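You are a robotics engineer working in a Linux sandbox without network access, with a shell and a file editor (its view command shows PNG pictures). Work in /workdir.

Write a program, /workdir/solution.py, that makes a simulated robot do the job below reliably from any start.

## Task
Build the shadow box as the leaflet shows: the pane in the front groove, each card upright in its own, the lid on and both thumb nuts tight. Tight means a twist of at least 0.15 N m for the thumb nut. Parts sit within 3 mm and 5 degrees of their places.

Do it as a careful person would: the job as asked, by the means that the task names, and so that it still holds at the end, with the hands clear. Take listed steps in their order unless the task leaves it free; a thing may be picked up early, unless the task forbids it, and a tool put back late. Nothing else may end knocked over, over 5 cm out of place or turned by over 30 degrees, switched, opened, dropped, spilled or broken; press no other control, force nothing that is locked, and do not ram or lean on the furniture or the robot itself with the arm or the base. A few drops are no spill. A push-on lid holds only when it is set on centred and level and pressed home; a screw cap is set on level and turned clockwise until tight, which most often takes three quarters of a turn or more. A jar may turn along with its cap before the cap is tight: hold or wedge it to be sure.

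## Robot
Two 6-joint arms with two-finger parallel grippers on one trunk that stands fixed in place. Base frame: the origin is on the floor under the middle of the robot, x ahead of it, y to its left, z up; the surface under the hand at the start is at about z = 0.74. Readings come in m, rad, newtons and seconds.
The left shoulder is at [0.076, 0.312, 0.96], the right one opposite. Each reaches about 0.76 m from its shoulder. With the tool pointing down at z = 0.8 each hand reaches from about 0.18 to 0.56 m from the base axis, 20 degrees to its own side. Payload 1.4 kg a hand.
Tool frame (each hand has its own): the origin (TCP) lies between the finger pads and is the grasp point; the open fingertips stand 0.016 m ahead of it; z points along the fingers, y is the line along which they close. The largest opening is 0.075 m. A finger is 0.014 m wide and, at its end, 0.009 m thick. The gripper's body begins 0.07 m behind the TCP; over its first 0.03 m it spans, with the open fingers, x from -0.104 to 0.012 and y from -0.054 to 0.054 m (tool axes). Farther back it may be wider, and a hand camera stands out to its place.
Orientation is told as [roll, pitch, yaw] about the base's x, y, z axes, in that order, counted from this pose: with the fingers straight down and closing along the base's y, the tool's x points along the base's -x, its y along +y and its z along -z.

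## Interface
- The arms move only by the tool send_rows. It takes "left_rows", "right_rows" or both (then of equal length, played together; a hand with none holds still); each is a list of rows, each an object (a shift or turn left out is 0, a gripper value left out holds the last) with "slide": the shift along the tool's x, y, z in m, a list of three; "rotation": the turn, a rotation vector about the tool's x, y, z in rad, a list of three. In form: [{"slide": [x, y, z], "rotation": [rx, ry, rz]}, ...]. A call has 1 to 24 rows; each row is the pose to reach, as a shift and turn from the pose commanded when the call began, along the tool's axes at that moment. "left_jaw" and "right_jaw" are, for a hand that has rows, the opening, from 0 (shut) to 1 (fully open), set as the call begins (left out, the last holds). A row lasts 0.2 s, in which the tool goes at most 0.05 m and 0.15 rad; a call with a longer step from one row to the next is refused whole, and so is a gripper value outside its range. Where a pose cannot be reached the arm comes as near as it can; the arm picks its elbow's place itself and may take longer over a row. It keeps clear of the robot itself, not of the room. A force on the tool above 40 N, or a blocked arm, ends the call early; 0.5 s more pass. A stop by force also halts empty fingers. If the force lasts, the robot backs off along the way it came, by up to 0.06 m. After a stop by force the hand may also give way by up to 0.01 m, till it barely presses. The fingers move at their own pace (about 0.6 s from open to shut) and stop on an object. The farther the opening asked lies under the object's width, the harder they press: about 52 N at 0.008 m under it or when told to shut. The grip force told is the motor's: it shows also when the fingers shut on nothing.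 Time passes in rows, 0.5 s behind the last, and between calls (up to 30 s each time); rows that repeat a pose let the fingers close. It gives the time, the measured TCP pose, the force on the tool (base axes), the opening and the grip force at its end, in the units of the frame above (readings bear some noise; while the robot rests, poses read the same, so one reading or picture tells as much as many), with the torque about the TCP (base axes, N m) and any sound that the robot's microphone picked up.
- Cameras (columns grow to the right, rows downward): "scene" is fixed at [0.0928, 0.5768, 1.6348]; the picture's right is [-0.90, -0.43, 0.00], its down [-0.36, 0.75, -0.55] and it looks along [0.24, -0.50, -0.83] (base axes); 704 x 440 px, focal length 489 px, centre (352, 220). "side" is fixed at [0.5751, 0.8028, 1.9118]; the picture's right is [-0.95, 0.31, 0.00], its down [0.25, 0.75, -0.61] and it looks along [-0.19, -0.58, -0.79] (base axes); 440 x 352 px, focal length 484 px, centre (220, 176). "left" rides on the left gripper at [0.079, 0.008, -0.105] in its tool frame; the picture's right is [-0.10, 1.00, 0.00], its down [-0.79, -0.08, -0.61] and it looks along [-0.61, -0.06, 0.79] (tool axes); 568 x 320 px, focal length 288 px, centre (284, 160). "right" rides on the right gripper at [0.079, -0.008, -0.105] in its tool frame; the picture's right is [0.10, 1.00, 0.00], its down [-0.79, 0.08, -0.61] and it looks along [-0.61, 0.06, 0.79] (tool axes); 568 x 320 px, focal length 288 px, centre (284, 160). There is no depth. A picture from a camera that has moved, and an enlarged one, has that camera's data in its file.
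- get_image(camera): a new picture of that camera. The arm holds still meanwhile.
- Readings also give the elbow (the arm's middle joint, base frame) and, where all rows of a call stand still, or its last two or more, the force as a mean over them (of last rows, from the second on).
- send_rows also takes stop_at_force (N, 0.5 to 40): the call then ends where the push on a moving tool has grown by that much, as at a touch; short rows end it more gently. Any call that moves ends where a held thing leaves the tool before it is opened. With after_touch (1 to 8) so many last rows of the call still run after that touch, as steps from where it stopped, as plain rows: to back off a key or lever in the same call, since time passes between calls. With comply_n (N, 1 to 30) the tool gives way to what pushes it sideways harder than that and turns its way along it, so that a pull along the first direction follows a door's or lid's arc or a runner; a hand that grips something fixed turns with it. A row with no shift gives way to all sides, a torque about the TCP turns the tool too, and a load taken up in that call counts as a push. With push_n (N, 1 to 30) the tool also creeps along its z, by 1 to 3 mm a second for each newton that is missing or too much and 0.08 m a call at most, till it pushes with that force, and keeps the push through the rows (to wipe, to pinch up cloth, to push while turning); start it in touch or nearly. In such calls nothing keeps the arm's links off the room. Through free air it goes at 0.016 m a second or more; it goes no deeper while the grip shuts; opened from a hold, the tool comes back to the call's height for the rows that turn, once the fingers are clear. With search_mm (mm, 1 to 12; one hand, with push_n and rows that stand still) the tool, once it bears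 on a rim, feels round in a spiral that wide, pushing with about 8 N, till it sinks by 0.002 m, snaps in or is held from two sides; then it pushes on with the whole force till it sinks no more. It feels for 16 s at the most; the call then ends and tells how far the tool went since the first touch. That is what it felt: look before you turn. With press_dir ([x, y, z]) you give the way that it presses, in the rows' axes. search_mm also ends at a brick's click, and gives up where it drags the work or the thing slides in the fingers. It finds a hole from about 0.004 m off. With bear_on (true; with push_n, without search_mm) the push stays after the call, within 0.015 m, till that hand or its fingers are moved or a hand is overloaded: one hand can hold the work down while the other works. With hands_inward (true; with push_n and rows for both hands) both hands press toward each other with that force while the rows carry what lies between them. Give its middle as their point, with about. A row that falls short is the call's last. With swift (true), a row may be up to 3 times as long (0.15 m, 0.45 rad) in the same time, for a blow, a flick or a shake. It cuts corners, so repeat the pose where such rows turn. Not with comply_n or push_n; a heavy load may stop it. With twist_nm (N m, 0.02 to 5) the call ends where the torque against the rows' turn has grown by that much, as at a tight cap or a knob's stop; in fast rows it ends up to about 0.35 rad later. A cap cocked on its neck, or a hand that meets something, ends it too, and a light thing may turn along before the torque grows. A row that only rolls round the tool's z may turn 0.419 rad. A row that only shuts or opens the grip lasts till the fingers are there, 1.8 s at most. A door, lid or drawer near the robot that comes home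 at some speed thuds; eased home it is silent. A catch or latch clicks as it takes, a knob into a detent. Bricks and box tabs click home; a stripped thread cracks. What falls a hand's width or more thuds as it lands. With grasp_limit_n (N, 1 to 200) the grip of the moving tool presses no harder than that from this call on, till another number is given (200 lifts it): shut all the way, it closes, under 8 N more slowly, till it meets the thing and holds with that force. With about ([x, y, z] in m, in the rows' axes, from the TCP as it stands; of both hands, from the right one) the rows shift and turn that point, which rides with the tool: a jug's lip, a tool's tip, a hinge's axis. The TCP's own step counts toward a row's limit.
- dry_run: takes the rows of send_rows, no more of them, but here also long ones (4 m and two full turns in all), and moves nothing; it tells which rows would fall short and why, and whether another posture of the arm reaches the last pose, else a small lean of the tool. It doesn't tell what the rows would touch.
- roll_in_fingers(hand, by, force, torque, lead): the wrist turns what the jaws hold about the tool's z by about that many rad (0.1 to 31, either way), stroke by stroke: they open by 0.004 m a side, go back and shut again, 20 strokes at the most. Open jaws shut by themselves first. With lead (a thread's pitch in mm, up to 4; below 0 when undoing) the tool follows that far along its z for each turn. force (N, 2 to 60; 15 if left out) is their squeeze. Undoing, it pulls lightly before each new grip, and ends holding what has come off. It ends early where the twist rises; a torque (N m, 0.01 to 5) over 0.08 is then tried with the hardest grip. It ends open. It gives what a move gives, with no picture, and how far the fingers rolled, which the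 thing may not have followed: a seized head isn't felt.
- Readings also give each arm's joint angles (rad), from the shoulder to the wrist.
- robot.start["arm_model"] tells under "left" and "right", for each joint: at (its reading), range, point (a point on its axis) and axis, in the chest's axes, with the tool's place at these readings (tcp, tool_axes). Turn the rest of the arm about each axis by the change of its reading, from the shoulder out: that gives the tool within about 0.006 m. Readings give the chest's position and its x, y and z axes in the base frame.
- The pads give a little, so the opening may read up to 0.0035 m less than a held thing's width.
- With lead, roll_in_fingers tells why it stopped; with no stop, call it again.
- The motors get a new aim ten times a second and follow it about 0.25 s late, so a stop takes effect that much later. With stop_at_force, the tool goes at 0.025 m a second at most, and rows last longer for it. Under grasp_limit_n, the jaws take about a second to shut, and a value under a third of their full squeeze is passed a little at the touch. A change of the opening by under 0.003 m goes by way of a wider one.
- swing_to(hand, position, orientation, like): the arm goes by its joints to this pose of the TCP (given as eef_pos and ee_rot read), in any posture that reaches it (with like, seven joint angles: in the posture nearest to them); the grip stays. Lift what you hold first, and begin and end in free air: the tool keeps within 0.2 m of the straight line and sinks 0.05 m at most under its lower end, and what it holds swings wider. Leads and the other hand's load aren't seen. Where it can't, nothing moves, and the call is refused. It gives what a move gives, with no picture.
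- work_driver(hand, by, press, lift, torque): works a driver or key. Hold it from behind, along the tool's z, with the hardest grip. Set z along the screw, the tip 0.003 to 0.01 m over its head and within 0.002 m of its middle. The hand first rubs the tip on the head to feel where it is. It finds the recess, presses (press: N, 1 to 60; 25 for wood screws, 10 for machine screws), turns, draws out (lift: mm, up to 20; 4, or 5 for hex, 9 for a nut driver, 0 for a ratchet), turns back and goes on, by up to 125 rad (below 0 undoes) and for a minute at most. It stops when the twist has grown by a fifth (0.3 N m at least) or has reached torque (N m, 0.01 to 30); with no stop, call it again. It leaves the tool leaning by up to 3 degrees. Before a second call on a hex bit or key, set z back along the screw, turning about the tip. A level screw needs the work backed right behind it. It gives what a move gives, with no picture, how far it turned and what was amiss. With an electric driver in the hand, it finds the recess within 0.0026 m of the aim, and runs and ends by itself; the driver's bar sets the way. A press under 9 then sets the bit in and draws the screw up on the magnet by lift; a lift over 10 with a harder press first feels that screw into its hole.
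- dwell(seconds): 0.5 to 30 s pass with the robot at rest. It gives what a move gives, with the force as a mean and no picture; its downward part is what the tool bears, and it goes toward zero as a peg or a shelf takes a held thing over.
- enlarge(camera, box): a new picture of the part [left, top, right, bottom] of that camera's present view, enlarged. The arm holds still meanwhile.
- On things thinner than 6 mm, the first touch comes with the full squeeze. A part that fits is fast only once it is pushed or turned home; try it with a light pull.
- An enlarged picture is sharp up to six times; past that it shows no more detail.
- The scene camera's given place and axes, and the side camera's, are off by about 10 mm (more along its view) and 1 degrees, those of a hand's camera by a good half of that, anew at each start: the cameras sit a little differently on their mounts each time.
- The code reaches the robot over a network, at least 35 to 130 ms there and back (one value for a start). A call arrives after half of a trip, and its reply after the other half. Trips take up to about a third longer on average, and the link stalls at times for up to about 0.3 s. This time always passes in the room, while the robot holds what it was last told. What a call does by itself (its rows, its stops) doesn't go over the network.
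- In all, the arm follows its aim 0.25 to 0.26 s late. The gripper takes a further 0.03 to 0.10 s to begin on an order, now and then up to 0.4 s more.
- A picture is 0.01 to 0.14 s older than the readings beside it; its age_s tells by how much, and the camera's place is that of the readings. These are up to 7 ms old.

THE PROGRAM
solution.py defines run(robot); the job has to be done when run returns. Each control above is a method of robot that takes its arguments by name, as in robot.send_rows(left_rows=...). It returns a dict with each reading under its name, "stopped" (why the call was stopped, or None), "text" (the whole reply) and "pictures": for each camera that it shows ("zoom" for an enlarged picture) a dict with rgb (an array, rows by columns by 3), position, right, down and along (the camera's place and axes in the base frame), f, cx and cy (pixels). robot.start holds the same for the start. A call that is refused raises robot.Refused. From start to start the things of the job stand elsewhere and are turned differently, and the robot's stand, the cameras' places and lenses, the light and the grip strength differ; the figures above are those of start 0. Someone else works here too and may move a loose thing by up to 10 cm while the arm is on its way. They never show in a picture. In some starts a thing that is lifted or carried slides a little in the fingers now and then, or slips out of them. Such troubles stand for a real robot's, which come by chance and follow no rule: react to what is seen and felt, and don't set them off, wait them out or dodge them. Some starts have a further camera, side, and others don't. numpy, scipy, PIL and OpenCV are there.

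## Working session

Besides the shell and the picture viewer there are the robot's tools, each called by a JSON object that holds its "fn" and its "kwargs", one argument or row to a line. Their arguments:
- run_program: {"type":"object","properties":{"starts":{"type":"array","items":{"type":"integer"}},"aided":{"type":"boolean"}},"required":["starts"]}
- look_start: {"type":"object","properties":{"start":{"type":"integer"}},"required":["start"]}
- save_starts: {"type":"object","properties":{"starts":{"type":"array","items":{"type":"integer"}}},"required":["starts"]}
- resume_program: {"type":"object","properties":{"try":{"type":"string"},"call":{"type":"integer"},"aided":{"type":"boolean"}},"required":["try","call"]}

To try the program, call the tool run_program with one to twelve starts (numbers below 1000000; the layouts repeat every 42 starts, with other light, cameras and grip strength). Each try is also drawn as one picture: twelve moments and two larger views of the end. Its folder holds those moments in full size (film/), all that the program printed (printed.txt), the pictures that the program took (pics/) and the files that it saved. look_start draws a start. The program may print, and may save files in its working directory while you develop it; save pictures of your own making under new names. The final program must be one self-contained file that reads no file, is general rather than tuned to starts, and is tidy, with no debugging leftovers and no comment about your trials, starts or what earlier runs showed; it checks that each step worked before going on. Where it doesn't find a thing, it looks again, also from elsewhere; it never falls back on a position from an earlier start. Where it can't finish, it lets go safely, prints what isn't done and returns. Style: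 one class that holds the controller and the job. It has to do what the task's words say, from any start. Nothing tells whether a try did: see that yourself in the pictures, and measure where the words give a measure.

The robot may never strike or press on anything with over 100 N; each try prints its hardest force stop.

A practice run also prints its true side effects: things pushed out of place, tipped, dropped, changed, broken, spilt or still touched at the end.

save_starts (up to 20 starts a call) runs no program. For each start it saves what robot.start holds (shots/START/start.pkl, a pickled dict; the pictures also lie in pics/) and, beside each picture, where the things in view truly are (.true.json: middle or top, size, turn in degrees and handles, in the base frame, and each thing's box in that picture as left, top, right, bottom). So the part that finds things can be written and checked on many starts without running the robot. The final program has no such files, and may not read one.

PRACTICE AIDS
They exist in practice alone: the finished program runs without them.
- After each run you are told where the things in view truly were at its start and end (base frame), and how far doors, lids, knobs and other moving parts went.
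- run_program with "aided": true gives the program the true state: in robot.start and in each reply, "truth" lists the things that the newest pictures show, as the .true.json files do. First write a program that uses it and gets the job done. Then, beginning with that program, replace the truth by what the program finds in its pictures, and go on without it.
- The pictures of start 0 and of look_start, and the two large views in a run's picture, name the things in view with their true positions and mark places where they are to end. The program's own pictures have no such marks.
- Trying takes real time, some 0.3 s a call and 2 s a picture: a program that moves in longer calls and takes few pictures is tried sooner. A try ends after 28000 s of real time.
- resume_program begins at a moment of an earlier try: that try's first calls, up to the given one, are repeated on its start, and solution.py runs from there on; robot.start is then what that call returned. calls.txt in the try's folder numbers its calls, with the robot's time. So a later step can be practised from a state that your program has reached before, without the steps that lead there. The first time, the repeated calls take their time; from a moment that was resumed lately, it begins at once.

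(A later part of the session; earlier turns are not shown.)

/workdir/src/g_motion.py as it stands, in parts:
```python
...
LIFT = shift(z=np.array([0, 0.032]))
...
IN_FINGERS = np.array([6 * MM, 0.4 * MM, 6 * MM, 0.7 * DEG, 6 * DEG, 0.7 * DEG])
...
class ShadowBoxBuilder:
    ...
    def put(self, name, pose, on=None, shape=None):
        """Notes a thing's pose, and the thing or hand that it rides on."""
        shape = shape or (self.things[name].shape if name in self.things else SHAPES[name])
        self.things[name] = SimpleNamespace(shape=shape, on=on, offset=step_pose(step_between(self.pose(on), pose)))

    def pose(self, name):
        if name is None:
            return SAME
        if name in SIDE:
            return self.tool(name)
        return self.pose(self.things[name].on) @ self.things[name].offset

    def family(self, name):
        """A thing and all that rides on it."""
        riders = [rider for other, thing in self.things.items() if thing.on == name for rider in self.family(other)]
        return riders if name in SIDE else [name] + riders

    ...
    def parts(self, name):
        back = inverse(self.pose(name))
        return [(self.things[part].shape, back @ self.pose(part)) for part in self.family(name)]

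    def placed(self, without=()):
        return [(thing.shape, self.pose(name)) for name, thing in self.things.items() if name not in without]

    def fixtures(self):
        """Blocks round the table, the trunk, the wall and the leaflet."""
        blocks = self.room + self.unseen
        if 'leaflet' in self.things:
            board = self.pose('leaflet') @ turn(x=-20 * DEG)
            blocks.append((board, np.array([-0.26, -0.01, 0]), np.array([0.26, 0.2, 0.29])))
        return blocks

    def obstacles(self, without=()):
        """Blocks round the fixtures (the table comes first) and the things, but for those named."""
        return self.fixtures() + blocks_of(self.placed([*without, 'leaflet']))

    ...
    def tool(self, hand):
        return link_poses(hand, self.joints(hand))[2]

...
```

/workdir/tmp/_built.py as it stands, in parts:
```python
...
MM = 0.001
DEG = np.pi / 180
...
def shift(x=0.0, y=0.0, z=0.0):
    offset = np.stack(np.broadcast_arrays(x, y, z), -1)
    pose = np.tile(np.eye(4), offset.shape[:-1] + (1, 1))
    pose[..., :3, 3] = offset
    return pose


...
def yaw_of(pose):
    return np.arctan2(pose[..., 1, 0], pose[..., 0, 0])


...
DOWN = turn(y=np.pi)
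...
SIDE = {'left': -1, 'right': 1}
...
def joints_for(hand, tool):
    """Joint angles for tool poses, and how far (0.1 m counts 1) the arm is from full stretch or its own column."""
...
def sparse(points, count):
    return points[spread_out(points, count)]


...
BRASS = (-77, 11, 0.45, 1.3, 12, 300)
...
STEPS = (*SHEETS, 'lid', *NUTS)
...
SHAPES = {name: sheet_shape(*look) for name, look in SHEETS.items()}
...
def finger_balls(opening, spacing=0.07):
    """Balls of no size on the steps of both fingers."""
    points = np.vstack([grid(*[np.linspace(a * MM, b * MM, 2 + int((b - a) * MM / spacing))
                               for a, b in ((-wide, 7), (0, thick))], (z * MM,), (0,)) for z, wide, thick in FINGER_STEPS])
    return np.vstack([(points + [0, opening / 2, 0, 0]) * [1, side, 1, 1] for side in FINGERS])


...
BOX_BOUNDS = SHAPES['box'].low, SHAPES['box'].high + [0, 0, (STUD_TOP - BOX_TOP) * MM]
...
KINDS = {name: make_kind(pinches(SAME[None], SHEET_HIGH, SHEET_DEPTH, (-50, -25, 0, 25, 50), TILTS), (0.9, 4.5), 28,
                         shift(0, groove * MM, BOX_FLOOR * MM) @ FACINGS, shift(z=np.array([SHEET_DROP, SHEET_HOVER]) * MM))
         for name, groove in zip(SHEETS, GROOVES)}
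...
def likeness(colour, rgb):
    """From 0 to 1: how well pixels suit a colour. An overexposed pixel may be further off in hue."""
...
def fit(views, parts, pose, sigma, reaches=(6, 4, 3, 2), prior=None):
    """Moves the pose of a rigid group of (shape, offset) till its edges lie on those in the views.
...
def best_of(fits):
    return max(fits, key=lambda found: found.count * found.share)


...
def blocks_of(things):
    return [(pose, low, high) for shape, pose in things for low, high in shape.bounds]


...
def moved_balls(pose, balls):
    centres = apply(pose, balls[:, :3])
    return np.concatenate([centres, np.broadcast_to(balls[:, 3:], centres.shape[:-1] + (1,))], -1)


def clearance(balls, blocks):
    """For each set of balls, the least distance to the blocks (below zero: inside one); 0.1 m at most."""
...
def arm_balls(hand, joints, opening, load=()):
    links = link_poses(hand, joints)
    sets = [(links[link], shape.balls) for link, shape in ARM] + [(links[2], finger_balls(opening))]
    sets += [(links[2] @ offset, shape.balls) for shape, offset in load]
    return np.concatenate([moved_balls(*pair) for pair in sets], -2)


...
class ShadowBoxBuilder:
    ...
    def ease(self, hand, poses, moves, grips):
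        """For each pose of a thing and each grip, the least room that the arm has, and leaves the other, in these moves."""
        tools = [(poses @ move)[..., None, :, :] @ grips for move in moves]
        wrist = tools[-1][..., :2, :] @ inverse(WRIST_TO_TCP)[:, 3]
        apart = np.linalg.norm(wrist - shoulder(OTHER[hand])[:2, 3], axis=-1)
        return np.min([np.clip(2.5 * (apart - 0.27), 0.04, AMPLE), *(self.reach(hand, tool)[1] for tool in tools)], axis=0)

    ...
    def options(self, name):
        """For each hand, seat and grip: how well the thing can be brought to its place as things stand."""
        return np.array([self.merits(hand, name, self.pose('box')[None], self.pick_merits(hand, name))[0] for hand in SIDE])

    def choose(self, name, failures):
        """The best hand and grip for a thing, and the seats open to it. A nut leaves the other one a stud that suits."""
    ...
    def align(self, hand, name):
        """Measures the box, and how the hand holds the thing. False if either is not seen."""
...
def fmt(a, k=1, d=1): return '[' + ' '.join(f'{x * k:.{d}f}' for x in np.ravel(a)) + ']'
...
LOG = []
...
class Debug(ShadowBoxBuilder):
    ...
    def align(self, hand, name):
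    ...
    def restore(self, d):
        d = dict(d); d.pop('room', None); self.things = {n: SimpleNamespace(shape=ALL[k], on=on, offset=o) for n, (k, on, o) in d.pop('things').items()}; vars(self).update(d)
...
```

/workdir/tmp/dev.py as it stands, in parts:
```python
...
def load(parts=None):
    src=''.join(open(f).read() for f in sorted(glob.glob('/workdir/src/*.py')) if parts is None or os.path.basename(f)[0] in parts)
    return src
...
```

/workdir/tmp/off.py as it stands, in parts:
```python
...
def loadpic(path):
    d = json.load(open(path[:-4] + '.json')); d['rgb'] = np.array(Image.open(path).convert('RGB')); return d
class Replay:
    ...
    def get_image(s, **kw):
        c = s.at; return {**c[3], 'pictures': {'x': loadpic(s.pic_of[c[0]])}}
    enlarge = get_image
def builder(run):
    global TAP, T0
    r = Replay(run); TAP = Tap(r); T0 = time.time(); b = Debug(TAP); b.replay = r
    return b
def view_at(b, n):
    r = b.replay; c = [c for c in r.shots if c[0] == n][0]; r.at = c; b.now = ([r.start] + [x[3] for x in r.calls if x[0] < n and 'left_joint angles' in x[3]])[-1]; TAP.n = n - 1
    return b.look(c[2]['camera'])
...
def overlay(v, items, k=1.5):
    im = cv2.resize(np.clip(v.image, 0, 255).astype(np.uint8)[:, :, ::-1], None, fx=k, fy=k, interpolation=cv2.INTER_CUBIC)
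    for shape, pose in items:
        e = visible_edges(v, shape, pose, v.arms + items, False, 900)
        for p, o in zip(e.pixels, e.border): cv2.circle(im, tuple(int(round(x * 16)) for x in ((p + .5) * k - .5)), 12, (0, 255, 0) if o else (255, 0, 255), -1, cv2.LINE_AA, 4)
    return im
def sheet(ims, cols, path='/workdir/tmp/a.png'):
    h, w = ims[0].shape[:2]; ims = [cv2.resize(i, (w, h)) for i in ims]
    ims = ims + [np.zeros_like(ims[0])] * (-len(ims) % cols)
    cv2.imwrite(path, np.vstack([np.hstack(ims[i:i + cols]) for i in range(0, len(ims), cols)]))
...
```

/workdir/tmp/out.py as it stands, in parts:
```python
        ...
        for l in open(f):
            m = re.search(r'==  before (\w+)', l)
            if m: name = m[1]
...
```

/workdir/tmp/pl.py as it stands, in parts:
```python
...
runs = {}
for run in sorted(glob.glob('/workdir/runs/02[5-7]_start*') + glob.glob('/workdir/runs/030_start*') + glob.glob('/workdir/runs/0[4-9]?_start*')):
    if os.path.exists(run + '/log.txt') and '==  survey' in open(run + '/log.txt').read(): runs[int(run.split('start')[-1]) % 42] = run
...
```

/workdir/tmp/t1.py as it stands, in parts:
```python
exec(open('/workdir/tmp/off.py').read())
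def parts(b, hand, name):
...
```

```bash
cd /workdir; grep -v "    slide" runs/036_start266/log.txt | head -16 | cut -c1-360; grep -h "since the first touch" runs/03[04]_start*/log.txt | sed 's/.*first touch: //' | cut -c1-200 | sed 's/stops so far.* N stopped/stopped/' | head -50
```

```text
  1     2s   ! send_rows | stops so far: 1, the hardest at 40 N stopped in row 7 (right hand): the force on the tool passed its limit at 40 N (the readings are from after the stop); the commanded pose is now the measured one
  1     2s     travel r [0.300 -0.210 0.800] left [-2.8 -2.3 -17.4] room 0.61 free 60 w 0.0
  3     4s   ! send_rows | stops so far: 2, the hardest at 42 N stopped in row 1 (right hand): the force on the tool passed its limit at 42 N (the readings are from after the stop); the commanded pose is now the measured one
  3     4s hover [300.9 -203.9 816.0] [3.4 17.7 0.9] F [0.0 -4.3 14.3] lag [0.000 0.000 0.000 0.000 0.000 0.000] 4.4
  4     6s   ! send_rows | stops so far: 2, the hardest at 42 N stopped in row 3 (right hand): the force on the tool changed by as much as was asked; the commanded pose now lies on the row's line, as far along as the tool got
  4     6s touch [301.0 -202.8 815.9] [4.6 17.7 1.2] F [2.0 -1.5 6.8] lag [0.000 0.000 0.000 0.000 0.000 0.000] 5.6
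  5    16s   ! send_rows | the right tool went since the first touch: [-0.0036, -0.003, -0.0146] stops so far: 2, the hardest at 42 N stopped in row 6 (right hand): it sank and bears again, or is held from two sides; the commanded pose is now the measured one
  5    16s felt [297.7 -205.8 799.7] [8.3 10.8 -1.8] F [-0.7 -0.8 2.5] lag [0.000 0.000 0.000 0.000 0.000 0.000] 15.5
  6    17s up none [297.0 -205.6 847.5] [8.2 10.8 -1.6] F [-0.3 0.2 -0.6] lag [-0.003 -0.002 -0.007 0.008 0.000 0.000] 16.9
  8    19s   ! send_rows | stops so far: 3, the hardest at 42 N stopped in row 1 (right hand): the force on the tool passed its limit at 40 N (the readings are from after the stop); the commanded pose is now the measured one
  9    20s   ! send_rows | stops so far: 3, the hardest at 42 N stopped in row 3 (right hand): the force on the tool changed by as much as was asked; the commanded pose now lies on the row's line, as far along as the tool got
  9    20s touch [294.9 -208.0 819.3] [2.2 18.8 -0.3] F [0.9 -4.5 7.0] lag [0.000 0.000 0.000 0.000 0.000 0.000] 20.5
 10    29s   ! send_rows | the right tool went since the first touch: [0.0144, -0.0062, -0.0207] stops so far: 3, the hardest at 42 N stopped in row 6 (right hand): it sank and bears again, or is held from two sides; the commanded pose is now the measured one
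 10    29s felt [309.3 -213.8 796.7] [5.1 11.9 -3.5] F [-0.6 -0.2 2.1] lag [0.000 0.000 0.000 0.000 0.000 0.000] 29.0
 11    30s   ! swing_to | stops so far: 3, the hardest at 42 N
 11    30s swung [309.3 -213.9 796.8] [5.2 12.0 -3.5] F [-0.9 0.1 1.6] lag [0.000 0.000 0.000 0.000 0.000 0.000] 29.8
[0.0011, 0.0015, -0.0032]
[0.0002, -0.002, -0.0036]
[-0.0026, 0.0006, -0.0023]
[0.0, -0.0002, -0.0035]
[0.0001, -0.0002, -0.0028]
[0.0003, -0.0002, -0.0001]
[0.0028, 0.0065, -0.0219] stopped in row 6 (right hand): it sank and bears again, or is held from two sides; the commanded pose is now the measured one
[0.0021, -0.0004, -0.0054]
[0.0014, -0.0008, -0.0047]
[0.0016, -0.0007, -0.0048] head pan, tilt: [-0.037, 1.192]
[-0.0007, -0.0017, -0.0058]
[0.0, -0.0003, 0.0]
[0.0024, 0.0003, -0.0039]
[0.0017, 0.0001, -0.0052]
[0.0003, -0.0001, 0.0001]
[-0.0012, 0.0006, -0.003]
[0.0051, -0.0021, -0.007]
[-0.0032, -0.0055, 0.0] the right forearm leant on something, up to 14 N
[0.0, -0.0005, 0.0]
[-0.0001, -0.0005, 0.0001]
```

```bash
cd /workdir; cat > tmp/moved.py <<'E'
import glob, pickle, numpy as np, os
def rect_dist(p, t):
    a = np.radians(t['yaw']); d = np.array(p[:2]) - t['centre'][:2]; l = np.abs([d @ [np.cos(a), np.sin(a)], d @ [-np.sin(a), np.cos(a)]]) - np.array(t['size'][:2]) / 2
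    return np.linalg.norm(np.maximum(l, 0))
def outline(t):
    a = np.radians(t['yaw']); R = np.array([[np.cos(a), -np.sin(a)], [np.sin(a), np.cos(a)]]); s = np.array(t['size'][:2]) / 2
    u = np.linspace(-1, 1, 15); pts = np.vstack([np.c_[u, u * 0 + k] for k in (-1, 1)] + [np.c_[u * 0 + k, u] for k in (-1, 1)]) * s
    return pts @ R.T + t['centre'][:2]
n = 0
for f in sorted(glob.glob('runs/0[23][0-9]_start*/dump.pkl')):
    log = open(f.replace('dump.pkl', 'log.txt')).read()
    if 'grasped False' not in log: continue
    calls = pickle.load(open(f, 'rb'))[1]; lines = log.split('\n'); last = None
    for i, l in enumerate(lines):
        if 'GRASP' in l: last = l
        if 'grasped False' in l:
            a, b = int(last.split()[0]), int(l.split()[0]); key = 'thumb nut' if 'nut' in last else 'frame lid' if 'lid' in last else 'box frame' if 'box' in last else None
            if not key: continue
            before = [t for c in calls if c[0] <= a for t in c[3].get('truth', [])]; after = [t for c in calls if a < c[0] <= b + 3 for t in c[3].get('truth', [])]
            new = [t for t in after if t['name'] == key and t['centre'][2] < 0.82 and not any(u['name'] == key and np.linalg.norm(np.subtract(u['centre'], t['centre'])) < 0.012 for u in before)]
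            if not new: print(f[5:-9], key, 'no move'); continue
            t = new[-1]; others = {}
            for u in before + after:
                if u['name'] in ('box frame', 'card holder') and u['name'] != key: others[u['name'], u['centre'][1] > 0 and u['name'] != 'box frame'] = u
            print(f[5:-9], key, t['centre'][:2], t['yaw'], {k[0][:4] + str(int(k[1])): int(1e3 * min(rect_dist(p, u) for p in outline(t))) for k, u in others.items()})
E
python tmp/moved.py; python - <<'E'
import json,glob
xs=[]
for s in range(32):
    T={}
    for f in glob.glob(f'/workdir/shots/{s}/pics/*.true.json'):
        d=json.load(open(f)); d = d if isinstance(d,list) else d.get('things',d)
        for t in d:
            if t['name']=='thumb nut': T[tuple(t.get('centre',t.get('middle'))[:2])]=1
    xs.append((s,sorted(T)))
print([(s,t[0]) for s,t in xs if t and t[0][0]<0.215])
E
```

```text
023_start49 frame lid [0.335, 0.236] -90.0 {'box 0': 124, 'card0': 393, 'card1': 24}
023_start49 frame lid no move
023_start54 thumb nut no move
024_start98 thumb nut no move
024_start98 thumb nut no move
025_start139 frame lid [0.264, 0.154] -91.0 {'box 0': 44, 'card0': 354, 'card1': 24}
026_start138 frame lid [0.255, 0.288] -90.0 {'box 0': 143, 'card0': 413, 'card1': 54}
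026_start173 frame lid [0.324, 0.133] 86.0 {'box 0': 54, 'card0': 363, 'card1': 72}
026_start173 frame lid no move
026_start173 frame lid no move
026_start175 thumb nut [0.287, -0.322] 62.0 {'box 0': 142, 'card0': 84, 'card1': 476}
026_start177 thumb nut no move
026_start177 thumb nut no move
026_start177 thumb nut no move
027_start211 frame lid [0.303, 0.189] -101.0 {'box 0': 11, 'card0': 318, 'card1': 6}
027_start211 frame lid no move
028_start213 thumb nut no move
028_start213 thumb nut no move
028_start222 thumb nut no move
028_start224 frame lid no move
028_start224 thumb nut no move
028_start229 thumb nut no move
030_start21 box frame no move
030_start21 box frame no move
030_start21 box frame no move
030_start21 box frame no move
030_start22 thumb nut no move
030_start27 thumb nut no move
030_start27 thumb nut no move
030_start30 thumb nut no move
034_start258 thumb nut [0.382, -0.171] 77.0 {'box 0': 35, 'card0': 19, 'card1': 267}
034_start258 thumb nut no move
034_start70 thumb nut [0.38, -0.121] 94.0 {'box 0': 23, 'card0': 173, 'card1': 244}
[(12, (0.182, -0.187)), (14, (0.188, -0.315)), (16, (0.21, -0.331))]
```

```bash
cd /workdir; cat > tmp/mc.py <<'E'
exec(open('/workdir/tmp/off.py').read())
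rng = np.random.default_rng(1); what = sys.argv[1]; res = []
for run in sorted(glob.glob('/workdir/runs/030_start*') + glob.glob('/workdir/runs/034_start*')):
    log_ = open(run + '/log.txt').read()
    ls = [l for l in log_.split('\n') if '==  before ' + what in l]
    if not ls: continue
    b = builder(run); n = int(ls[0].split()[0]); b.restore(b.replay.states[n]); b.now = [x[3] for x in b.replay.calls if x[0] <= n and 'left_joint angles' in x[3]][-1]
    p0 = b.pose(what); out = []; sh = b.things[what].shape
    blocks = b.obstacles([what])[1:]; balls = np.c_[sparse(sh.points, 60), np.zeros(60)]
    while len(out) < int(sys.argv[2]):
        r, a = rng.uniform(0.04, 0.1), rng.uniform(0, 7); p = shift(r * np.cos(a), r * np.sin(a)) @ p0
        c = clearance(moved_balls(p, balls), blocks)
        if c < 0.015 or p[0, 3] < 0.18: continue
        b.put(what, p)
        try:
            hand, grip, seats = b.choose(what, []); ends = np.isin(KINDS[what].seats[:, 0, 3].round(3), seats[:, 0, 3].round(3)); m = b.options(what)[:, ends].max()
        except Stuck: m = -1
        out.append((m, c, *p[:2, 3], clearance(moved_balls(p, balls), blocks_of([(SHAPES['box'], b.pose('box'))]))))
    out = np.array(out); res.append(out)
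    print(run[-11:], (out[:, 0] < -0.15).mean(), (out[:, 0] < 0).mean(), [fmt(o[1:], 1e3, 0) for o in out if o[0] < -0.15][:3])
r = np.vstack(res); print('stuck', (r[:, 0] < -0.15).mean(), 'neg', (r[:, 0] < 0).mean())
E
time python tmp/mc.py 'second nut' 12; time python tmp/mc.py lid 12
```

```text
030_start20 0.0 0.0 []
030_start21 0.16666666666666666 0.3333333333333333 ['[21 269 -91 21]', '[29 202 -69 88]']
030_start22 0.0 0.0 []
030_start23 0.16666666666666666 0.25 ['[30 394 -167 100]', '[41 430 -152 100]']
030_start24 0.0 0.0 []
030_start26 0.0 0.0 []
030_start27 0.0 0.0 []
030_start28 0.0 0.0 []
030_start30 0.0 0.08333333333333333 []
030_start31 0.08333333333333333 0.08333333333333333 ['[23 196 -107 71]']
034_start25 0.0 0.0 []
34_start255 0.0 0.0 []
34_start258 0.16666666666666666 0.16666666666666666 ['[21 388 -182 36]', '[27 309 -124 27]']
34_start264 0.0 0.0 []
34_start266 0.0 0.0 []
034_start29 0.16666666666666666 0.4166666666666667 ['[15 318 -188 15]', '[24 339 -197 24]']
034_start63 0.25 0.3333333333333333 ['[15 188 -84 39]', '[23 195 -95 34]', '[24 196 -82 30]']
034_start64 0.0 0.0 []
034_start66 0.0 0.0 []
034_start68 0.3333333333333333 0.3333333333333333 ['[36 209 -65 100]', '[30 317 -119 30]', '[32 316 -99 32]']
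034_start70 0.0 0.0 []
stuck 0.06349206349206349 neg 0.09523809523809523
030_start20 0.0 0.0 []
030_start21 0.25 0.25 ['[16 240 247 100]', '[26 254 196 100]', '[15 239 224 100]']
030_start22 0.25 0.4166666666666667 ['[20 249 201 100]', '[32 262 209 100]', '[17 247 209 100]']
030_start23 0.0 0.0 []
030_start24 0.5833333333333334 0.5833333333333334 ['[33 286 214 100]', '[47 268 229 100]', '[20 303 224 100]']
030_start26 0.0 0.08333333333333333 []
030_start27 0.0 0.0 []
030_start28 0.08333333333333333 0.16666666666666666 ['[49 268 235 87]']
030_start30 0.0 0.0 []
030_start31 0.0 0.0 []
034_start25 0.0 0.0 []
34_start255 0.0 0.0 []
34_start258 0.0 0.0 []
34_start264 0.0 0.0 []
34_start266 0.0 0.0 []
34_start269 0.0 0.0 []
034_start29 0.0 0.3333333333333333 []
034_start63 0.0 0.0 []
034_start64 0.25 0.3333333333333333 ['[28 258 195 100]', '[16 245 26 32]', '[18 248 193 100]']
034_start66 0.3333333333333333 0.3333333333333333 ['[26 297 238 100]', '[30 252 221 100]', '[41 280 220 100]']
034_start68 0.0 0.0 []
034_start70 0.08333333333333333 0.08333333333333333 ['[29 248 211 94]']
stuck 0.08333333333333333 neg 0.11742424242424243
real	0m20.277s
user	0m19.929s
sys	0m0.449s

real	0m20.397s
user	0m20.354s
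sys	0m0.176s
```

```bash
cd /workdir; cat > tmp/t2.py <<'E'
exec(open('/workdir/tmp/off.py').read())
run, what, x, y = sys.argv[1], sys.argv[2], float(sys.argv[3]), float(sys.argv[4]); run = '/workdir/runs/' + run
ls = [l for l in open(run + '/log.txt') if '==  before ' + what in l]
b = builder(run); n = int(ls[0].split()[0]); b.restore(b.replay.states[n]); b.now = [c[3] for c in b.replay.calls if c[0] <= n and 'left_joint angles' in c[3]][-1]
p = b.pose(what).copy(); p[:2, 3] = x, y; b.put(what, p); self = b; name = what
for k in b.things:
    if b.things[k].on is None: print(k, b.pose(k)[:2, 3], round(yaw_of(b.pose(k)) / DEG))
for hand in SIDE:
    kind, pose = KINDS[name], self.pose(name)
    tools, trunk = pose @ kind.grips, self.room[1:2]
    joints = joints_for(hand, tools)[0]
    balls, as_read = (arm_balls(hand, angles, kind.opening) for angles in (joints, joints - self.offsets[hand]))
    things = blocks_of(self.placed(['leaflet', *self.family('box'), *STEPS[:STEPS.index(name) + 1]]))
    T = np.array([self.ease(hand, pose, LIFT, kind.grips), 20 * clearance(balls, things), 10 * clearance(balls, self.fixtures()[2:]) - 0.04, 8 * clearance(as_read, trunk) + 0.05, 12 * clearance(as_read[:, -len(finger_balls(0)):], trunk) - 0.1, 20 * clearance(balls, [(b.pose('box'), *BOX_BOUNDS)]) + .05, self.ease(hand, b.pose('box') @ kind.seats, kind.moves, kind.grips).max(0)]).T
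    print(hand, 'ease things fixt trunk trunkf box place')
    for i in np.argsort(-T.min(1))[:6]: print('  ', round(yaw_of(tools[i] @ DOWN) / DEG), round(np.degrees(np.arcsin(kind.grips[i][2, 0]))), fmt(T[i], 1, 2))
E
python tmp/t2.py 030_start24 lid 0.286 0.214;  python tmp/t2.py 034_start66 lid 0.28 0.22; python tmp/t2.py 034_start258 'second nut' 0.382 -0.175; python tmp/t2.py 030_start23 'second nut' 0.43 -0.152;
```

```text
box [ 0.4055 -0.1024] 139
village holder [0.4669 0.1451] -84
pane holder [ 0.4344 -0.3169] -100
lid [0.286 0.214] 86
first nut [ 0.261  -0.3028] 0
second nut [ 0.3115 -0.3551] 0
leaflet [0.636 0.025] -99
left ease things fixt trunk trunkf box place
   -4 12 [0.25 0.32 0.96 0.52 1.10 2.05 -0.18]
   -3 -30 [0.23 1.34 0.96 -0.18 0.99 2.05 -0.21]
   -4 0 [0.25 0.69 0.96 0.27 1.10 2.05 -0.24]
   -4 -20 [0.25 1.13 0.96 -0.06 1.10 2.05 -0.24]
   -3 -42 [0.04 1.51 0.96 -0.28 0.85 2.05 -0.19]
   -4 -10 [0.25 0.92 0.96 0.08 1.10 2.05 -0.29]
right ease things fixt trunk trunkf box place
   -4 -20 [-0.16 1.20 0.96 -0.12 1.02 2.05 0.25]
   176 0 [-0.17 1.74 0.96 0.20 0.21 2.05 0.21]
   176 12 [-0.03 1.66 0.89 0.09 0.13 2.05 -0.17]
   -3 -30 [-0.03 1.35 0.96 -0.20 0.96 2.05 0.25]
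   -3 -42 [0.04 1.51 0.85 -0.28 0.85 2.05 0.25]
   -4 -10 [-0.30 1.08 0.96 -0.03 1.07 2.05 0.25]
box [ 0.4053 -0.1041] 138
village holder [0.4682 0.1433] -84
pane holder [ 0.4331 -0.3176] -100
lid [0.28 0.22] 86
first nut [ 0.2589 -0.3036] -1
second nut [ 0.3082 -0.3559] 1
leaflet [0.636 0.025] -99
left ease things fixt trunk trunkf box place
   -4 12 [0.25 0.37 0.96 0.47 1.10 2.05 -0.19]
   -4 -30 [0.20 1.48 0.96 -0.23 0.92 2.05 -0.22]
   -4 0 [0.25 0.76 0.96 0.22 1.10 2.05 -0.24]
   -4 -20 [0.25 1.27 0.96 -0.11 1.04 2.05 -0.25]
   -4 -10 [0.25 1.06 0.96 0.03 1.10 2.05 -0.30]
   -4 -42 [0.00 1.66 0.96 -0.33 0.78 2.05 -0.20]
right ease things fixt trunk trunkf box place
   176 12 [-0.05 1.82 0.86 0.02 0.03 2.05 -0.17]
   176 0 [-0.18 1.84 0.96 0.14 0.12 2.05 0.21]
   -4 -20 [-0.17 1.34 0.96 -0.19 0.93 2.05 0.25]
   -4 -30 [-0.05 1.50 0.96 -0.27 0.86 2.05 0.25]
   -4 -10 [-0.31 1.17 0.96 -0.10 0.98 2.05 0.25]
   176 -10 [-0.31 1.43 0.96 0.24 0.20 2.05 0.25]
box [ 0.3758 -0.0521] 149
village holder [0.5439 0.1689] -56
pane holder [ 0.4704 -0.25  ] -82
second nut [ 0.382 -0.175] -1
leaflet [ 0.596 -0.17 ] -93
left ease things fixt trunk trunkf box place
   179 23 [-0.03 0.17 0.96 0.60 1.10 0.28 -0.03]
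   179 13 [-0.06 0.16 0.96 0.79 1.10 0.20 0.06]
   -161 23 [-0.14 0.37 0.96 0.60 0.99 0.13 -0.03]
   179 0 [-0.14 0.31 0.96 0.85 1.10 -0.16 0.24]
   -161 13 [-0.18 0.44 0.96 0.69 1.03 -0.16 0.06]
   -41 -13 [-0.24 0.39 0.96 0.85 1.10 -0.43 0.25]
right ease things fixt trunk trunkf box place
   -61 13 [0.25 -0.06 0.96 0.85 1.10 0.11 0.14]
   159 23 [-0.06 0.21 0.96 0.67 1.04 -0.01 -0.02]
   -81 13 [0.25 -0.06 0.96 0.85 1.10 -0.10 0.14]
   -41 13 [0.25 -0.10 0.87 0.85 1.10 0.02 0.14]
   159 13 [-0.12 0.21 0.96 0.75 1.10 -0.06 0.14]
   -101 13 [0.11 -0.06 0.96 0.85 1.10 -0.14 0.14]
box [0.3465 0.0432] 18
village holder [0.5109 0.232 ] -123
pane holder [ 0.4784 -0.2835] -116
second nut [ 0.43  -0.152] -1
leaflet [ 0.676 -0.035] -96
left ease things fixt trunk trunkf box place
   79 23 [-0.08 1.02 0.96 0.85 1.10 0.34 0.14]
   179 23 [-0.09 0.28 0.96 0.85 1.10 1.08 0.14]
   79 13 [-0.10 1.01 0.96 0.85 1.10 0.54 0.20]
   179 13 [-0.11 0.32 0.96 0.85 1.10 1.33 0.20]
   -161 23 [-0.11 0.53 0.96 0.72 1.10 0.96 0.14]
   59 23 [-0.12 0.94 0.96 0.85 1.10 0.38 0.14]
right ease things fixt trunk trunkf box place
   -1 0 [0.25 0.26 0.96 0.85 1.10 2.05 0.25]
   19 0 [0.25 0.38 0.96 0.85 1.10 1.98 0.25]
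   59 0 [0.25 0.84 0.96 0.85 1.10 1.05 0.25]
   39 0 [0.25 0.58 0.96 0.85 1.10 1.43 0.25]
   99 0 [0.25 0.85 0.96 0.85 1.10 0.96 0.25]
   119 0 [0.25 0.65 0.96 0.85 1.10 0.95 0.25]
```

```bash
cd /workdir; cat > tmp/t3.py <<'E'
exec(open('/workdir/tmp/off.py').read())
b = builder('/workdir/runs/034_start269'); b.restore(b.replay.states[350]); b.now = [c[3] for c in b.replay.calls if c[0] <= 350 and 'left_joint angles' in c[3]][-1]
v = view_at(b, 352); tool = b.tool('right'); parts = b.parts('right'); ims = []
v.blockers = v.arms
for d in ((0,0,0), (-3.3,0,4.5), (3.3,0,-3)):
    pose = tool @ shift(*np.array(d) * MM)
    im = overlay(v, [(s, pose @ o) for s, o in parts], 6); ims.append(im[100*6:200*6, 230*6:330*6])
ims.append(cv2.resize(np.clip(v.image * 2, 0, 255).astype(np.uint8)[100:200, 230:330, ::-1], None, fx=6, fy=6, interpolation=cv2.INTER_CUBIC))
ims.append(cv2.resize(np.dstack([likeness(BRASS, v.image) * 255] * 3).astype(np.uint8)[100:200, 230:330], None, fx=6, fy=6))
sheet(ims, 3)
E
python tmp/t3.py
```

```text
(no output)
```

View /workdir/tmp/a.png

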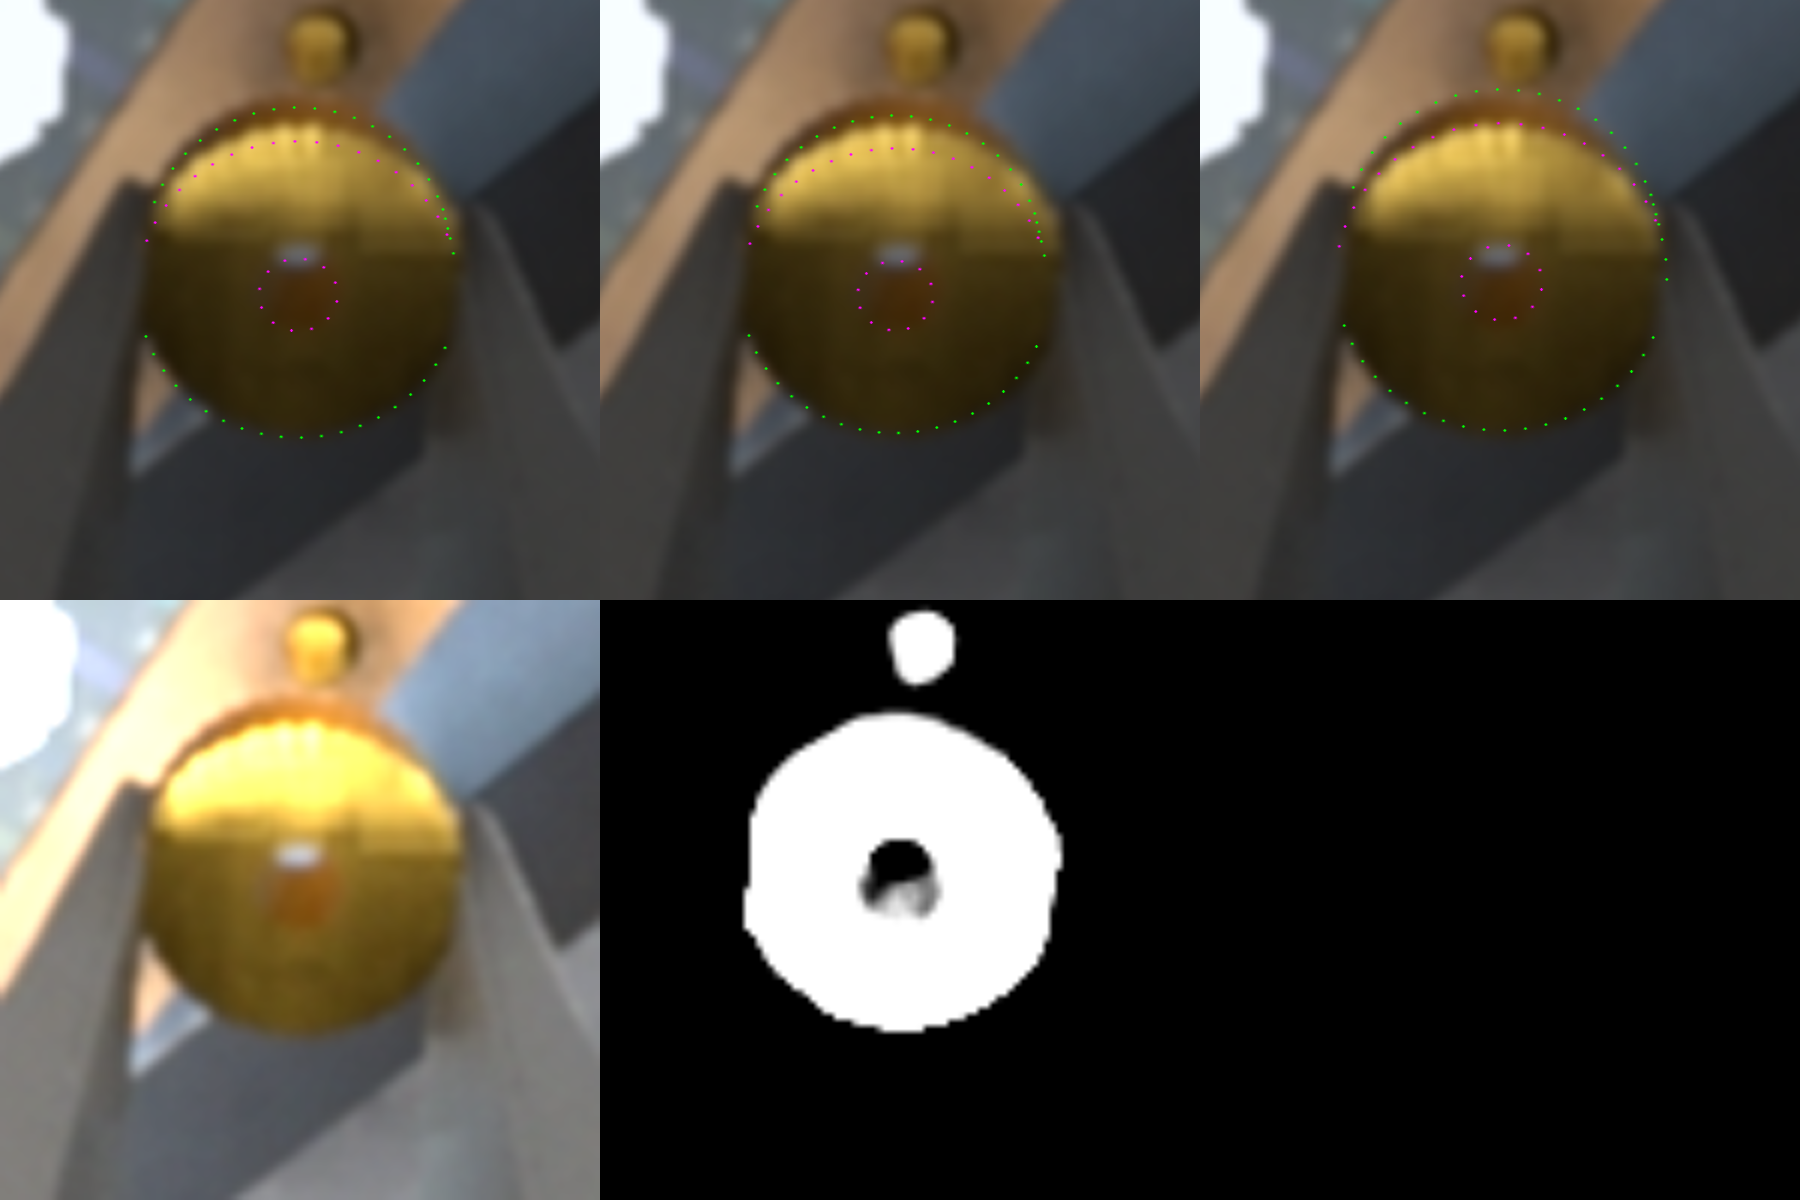

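```bash
cd /workdir; cat > tmp/nuteval.py <<'E'
exec(open('/workdir/tmp/off.py').read())
import re
def cases(pattern, what='nut'):
    for run in sorted(sum((glob.glob('/workdir/runs/' + p) for p in pattern), [])):
        if not os.path.exists(run + '/dump.pkl'): continue
        lines = open(run + '/log.txt').read().split('\n'); cur = None; b = None; k = 0
        for l in lines:
            if 'GRASP' in l: cur = l; k = 0
            if 'ALIGN' in l and cur and what in cur and ' true ' in l:
                k += 1
                if k > 4: continue
                n = int(l.split()[0]) - 2; b = b or builder(run)
                if n in b.replay.states: yield b, run, n, cur
def prime(b, n):
    r = b.replay; b.restore(pickle.loads(pickle.dumps(r.states[n]))); b.now = [c[3] for c in r.calls if c[0] <= n and 'left_joint angles' in c[3]][-1]
    queue = [c for c in r.shots if c[0] > n]; TAP.n = n
    def shot(**kw):
        c = queue.pop(0); return {**c[3], 'pictures': {'x': loadpic(r.pic_of[c[0]])}}
    r.get_image = r.enlarge = shot
Debug.draw = lambda *a: None
def evaluate(pattern, what='nut', part=(0, 1)):
    out = []
    for i, (b, run, n, cur) in enumerate(cases(pattern, what)):
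        if i % part[1] != part[0]: continue
        prime(b, n); hand = [h for h in SIDE if b.family(h)][0]; name = b.family(hand)[0]; LOG.clear()
        ok = b.align(hand, name); m = re.search(r'ALIGN \w+ \[.*?\]\[(.*?)\] mid believed \[(.*?)\] true \[(.*?)\] tilt (\d+)', LOG[-1])
        rot, a, t = (np.array(x.split(), float) for x in m.groups()[:3])
        if np.linalg.norm(a - t) < 30: out.append((run[14:], n, ok, a - t, np.hypot(*rot[:2]) - int(m.group(4)), [l.split('share')[1].split()[0] for l in LOG if 'find ' + hand in l]))
    return out
def report(out, show=True):
    e = np.array([o[3] for o in out if o[2]]); lat = np.hypot(e[:, 0], e[:, 1])
    print(len(out), 'fail', sum(not o[2] for o in out), 'dz mean %.2f sd %.2f >1.5: %.3f' % (e[:, 2].mean(), e[:, 2].std(), (abs(e[:, 2]) > 1.5).mean()), 'lat rms %.2f >2: %.3f' % (np.sqrt((lat ** 2).mean()), (lat > 2).mean()), 'tilt sd %.1f' % np.std([o[4] for o in out]))
    for o in out if show else ():
        if not o[2] or abs(o[3][2]) > 2.2 or np.hypot(*o[3][:2]) > 2.5: print('  ', o[0], o[1], o[2], fmt(o[3]), f'{o[4]:.0f}', o[5])
E
cat > tmp/e0.py <<'E'
exec(open('/workdir/tmp/nuteval.py').read())
report(evaluate(['030_start*', '034_start*']))
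E
time python tmp/e0.py
```

```text
78 fail 4 dz mean 0.48 sd 0.71 >1.5: 0.041 lat rms 1.16 >2: 0.041 tilt sd 1.1
   034_start255 414 True [-0.9 2.4 0.3] 1 ['0.60']
   034_start264 361 True [2.8 -0.3 -0.2] 2 ['0.39', '0.37']
   034_start264 483 True [2.4 -1.1 -0.9] 0 ['0.51']
   034_start269 350 False [0.3 -0.8 -2.5] -1 ['0.30', '0.43']
   034_start269 357 False [0.7 -1.4 -2.5] -0 ['0.30', '0.44']
   034_start269 364 False [0.3 -1.1 -2.7] -0 ['0.29', '0.47']
   034_start269 371 False [0.2 -1.6 -2.8] -1 ['0.30', '0.46']
   034_start64 476 True [0.8 -0.3 2.8] -4 ['0.68']
   034_start64 479 True [0.0 -0.5 3.5] -5 ['0.65']
   034_start64 482 True [0.5 1.1 3.1] 1 ['0.71']
real	1m36.212s
user	1m35.891s
sys	0m0.404s
```

```bash
cd /workdir; cat > tmp/e1.py <<'E'
exec(open('/workdir/tmp/nuteval.py').read())
P = ['026_start*', '027_start*', '034_start*']
old = ShadowBoxBuilder.gauge
def g1(self, hand, views):
    held = old(self, hand, views); tool = self.tool(hand)
    sight = views[0].pose[:3, 3] - tool[:3, 3]; sight /= np.linalg.norm(sight)
    return best_of([held] + [fit(views, self.parts(hand), shift(*(d * MM * sight)) @ tool, IN_FINGERS, (3, 3, 2), tool) for d in (-5, 0, 5)])
if sys.argv[1] == '1': ShadowBoxBuilder.gauge = g1
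report(evaluate(P))
E
python tmp/e1.py 0 > tmp/o0.txt 2>&1 & python tmp/e1.py 1 > tmp/o1.txt 2>&1; wait; tail -n 25 tmp/o0.txt tmp/o1.txt
```

```text
==> tmp/o0.txt <==
219 fail 4 dz mean 0.29 sd 1.04 >1.5: 0.033 lat rms 1.44 >2: 0.051 tilt sd 11.3
   026_start177 497 True [2.4 -6.2 -5.9] -87 ['0.35', '0.43']
   026_start177 503 True [2.9 -5.6 -5.4] -85 ['0.39', '0.34']
   026_start177 506 True [3.4 -6.5 -6.7] -83 ['0.40']
   026_start177 509 True [3.7 -7.0 -6.9] -82 ['0.44']
   027_start126 491 True [-2.6 -0.7 0.7] -0 ['0.48']
   027_start126 498 True [-2.5 -0.7 0.1] -0 ['0.51']
   027_start126 501 True [-2.4 -1.2 0.5] -1 ['0.50']
   027_start126 504 True [-2.8 -0.8 0.1] 0 ['0.67']
   034_start255 414 True [-0.9 2.4 0.3] 1 ['0.60']
   034_start264 361 True [2.8 -0.3 -0.2] 2 ['0.39', '0.37']
   034_start264 483 True [2.4 -1.1 -0.9] 0 ['0.51']
   034_start269 350 False [0.3 -0.8 -2.5] -1 ['0.30', '0.43']
   034_start269 357 False [0.7 -1.4 -2.5] -0 ['0.30', '0.44']
   034_start269 364 False [0.3 -1.1 -2.7] -0 ['0.29', '0.47']
   034_start269 371 False [0.2 -1.6 -2.8] -1 ['0.30', '0.46']
   034_start64 476 True [0.8 -0.3 2.8] -4 ['0.68']
   034_start64 479 True [0.0 -0.5 3.5] -5 ['0.65']
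   034_start64 482 True [0.5 1.1 3.1] 1 ['0.71']

==> tmp/o1.txt <==
219 fail 0 dz mean 0.30 sd 0.98 >1.5: 0.032 lat rms 1.41 >2: 0.050 tilt sd 11.4
   026_start177 497 True [2.4 -6.2 -5.9] -87 ['0.35', '0.43']
   026_start177 503 True [2.7 -4.9 -4.1] -87 ['0.39', '0.34']
   026_start177 506 True [3.4 -6.4 -6.5] -83 ['0.40']
   026_start177 509 True [3.7 -7.0 -6.8] -82 ['0.44']
   027_start126 491 True [-2.6 -0.7 0.7] -0 ['0.48']
   027_start126 498 True [-2.5 -0.7 0.1] -0 ['0.51']
   027_start126 501 True [-2.4 -1.2 0.4] -1 ['0.50']
   027_start126 504 True [-2.8 -0.8 0.1] 0 ['0.67']
   034_start255 414 True [-0.9 2.4 0.3] 1 ['0.60']
   034_start264 361 True [2.8 -0.3 -0.2] 2 ['0.39', '0.37']
   034_start64 476 True [0.8 -0.3 2.8] -4 ['0.68']
   034_start64 479 True [-0.1 -0.5 2.9] -3 ['0.65']
   034_start64 482 True [0.4 1.1 3.1] 1 ['0.71']
```

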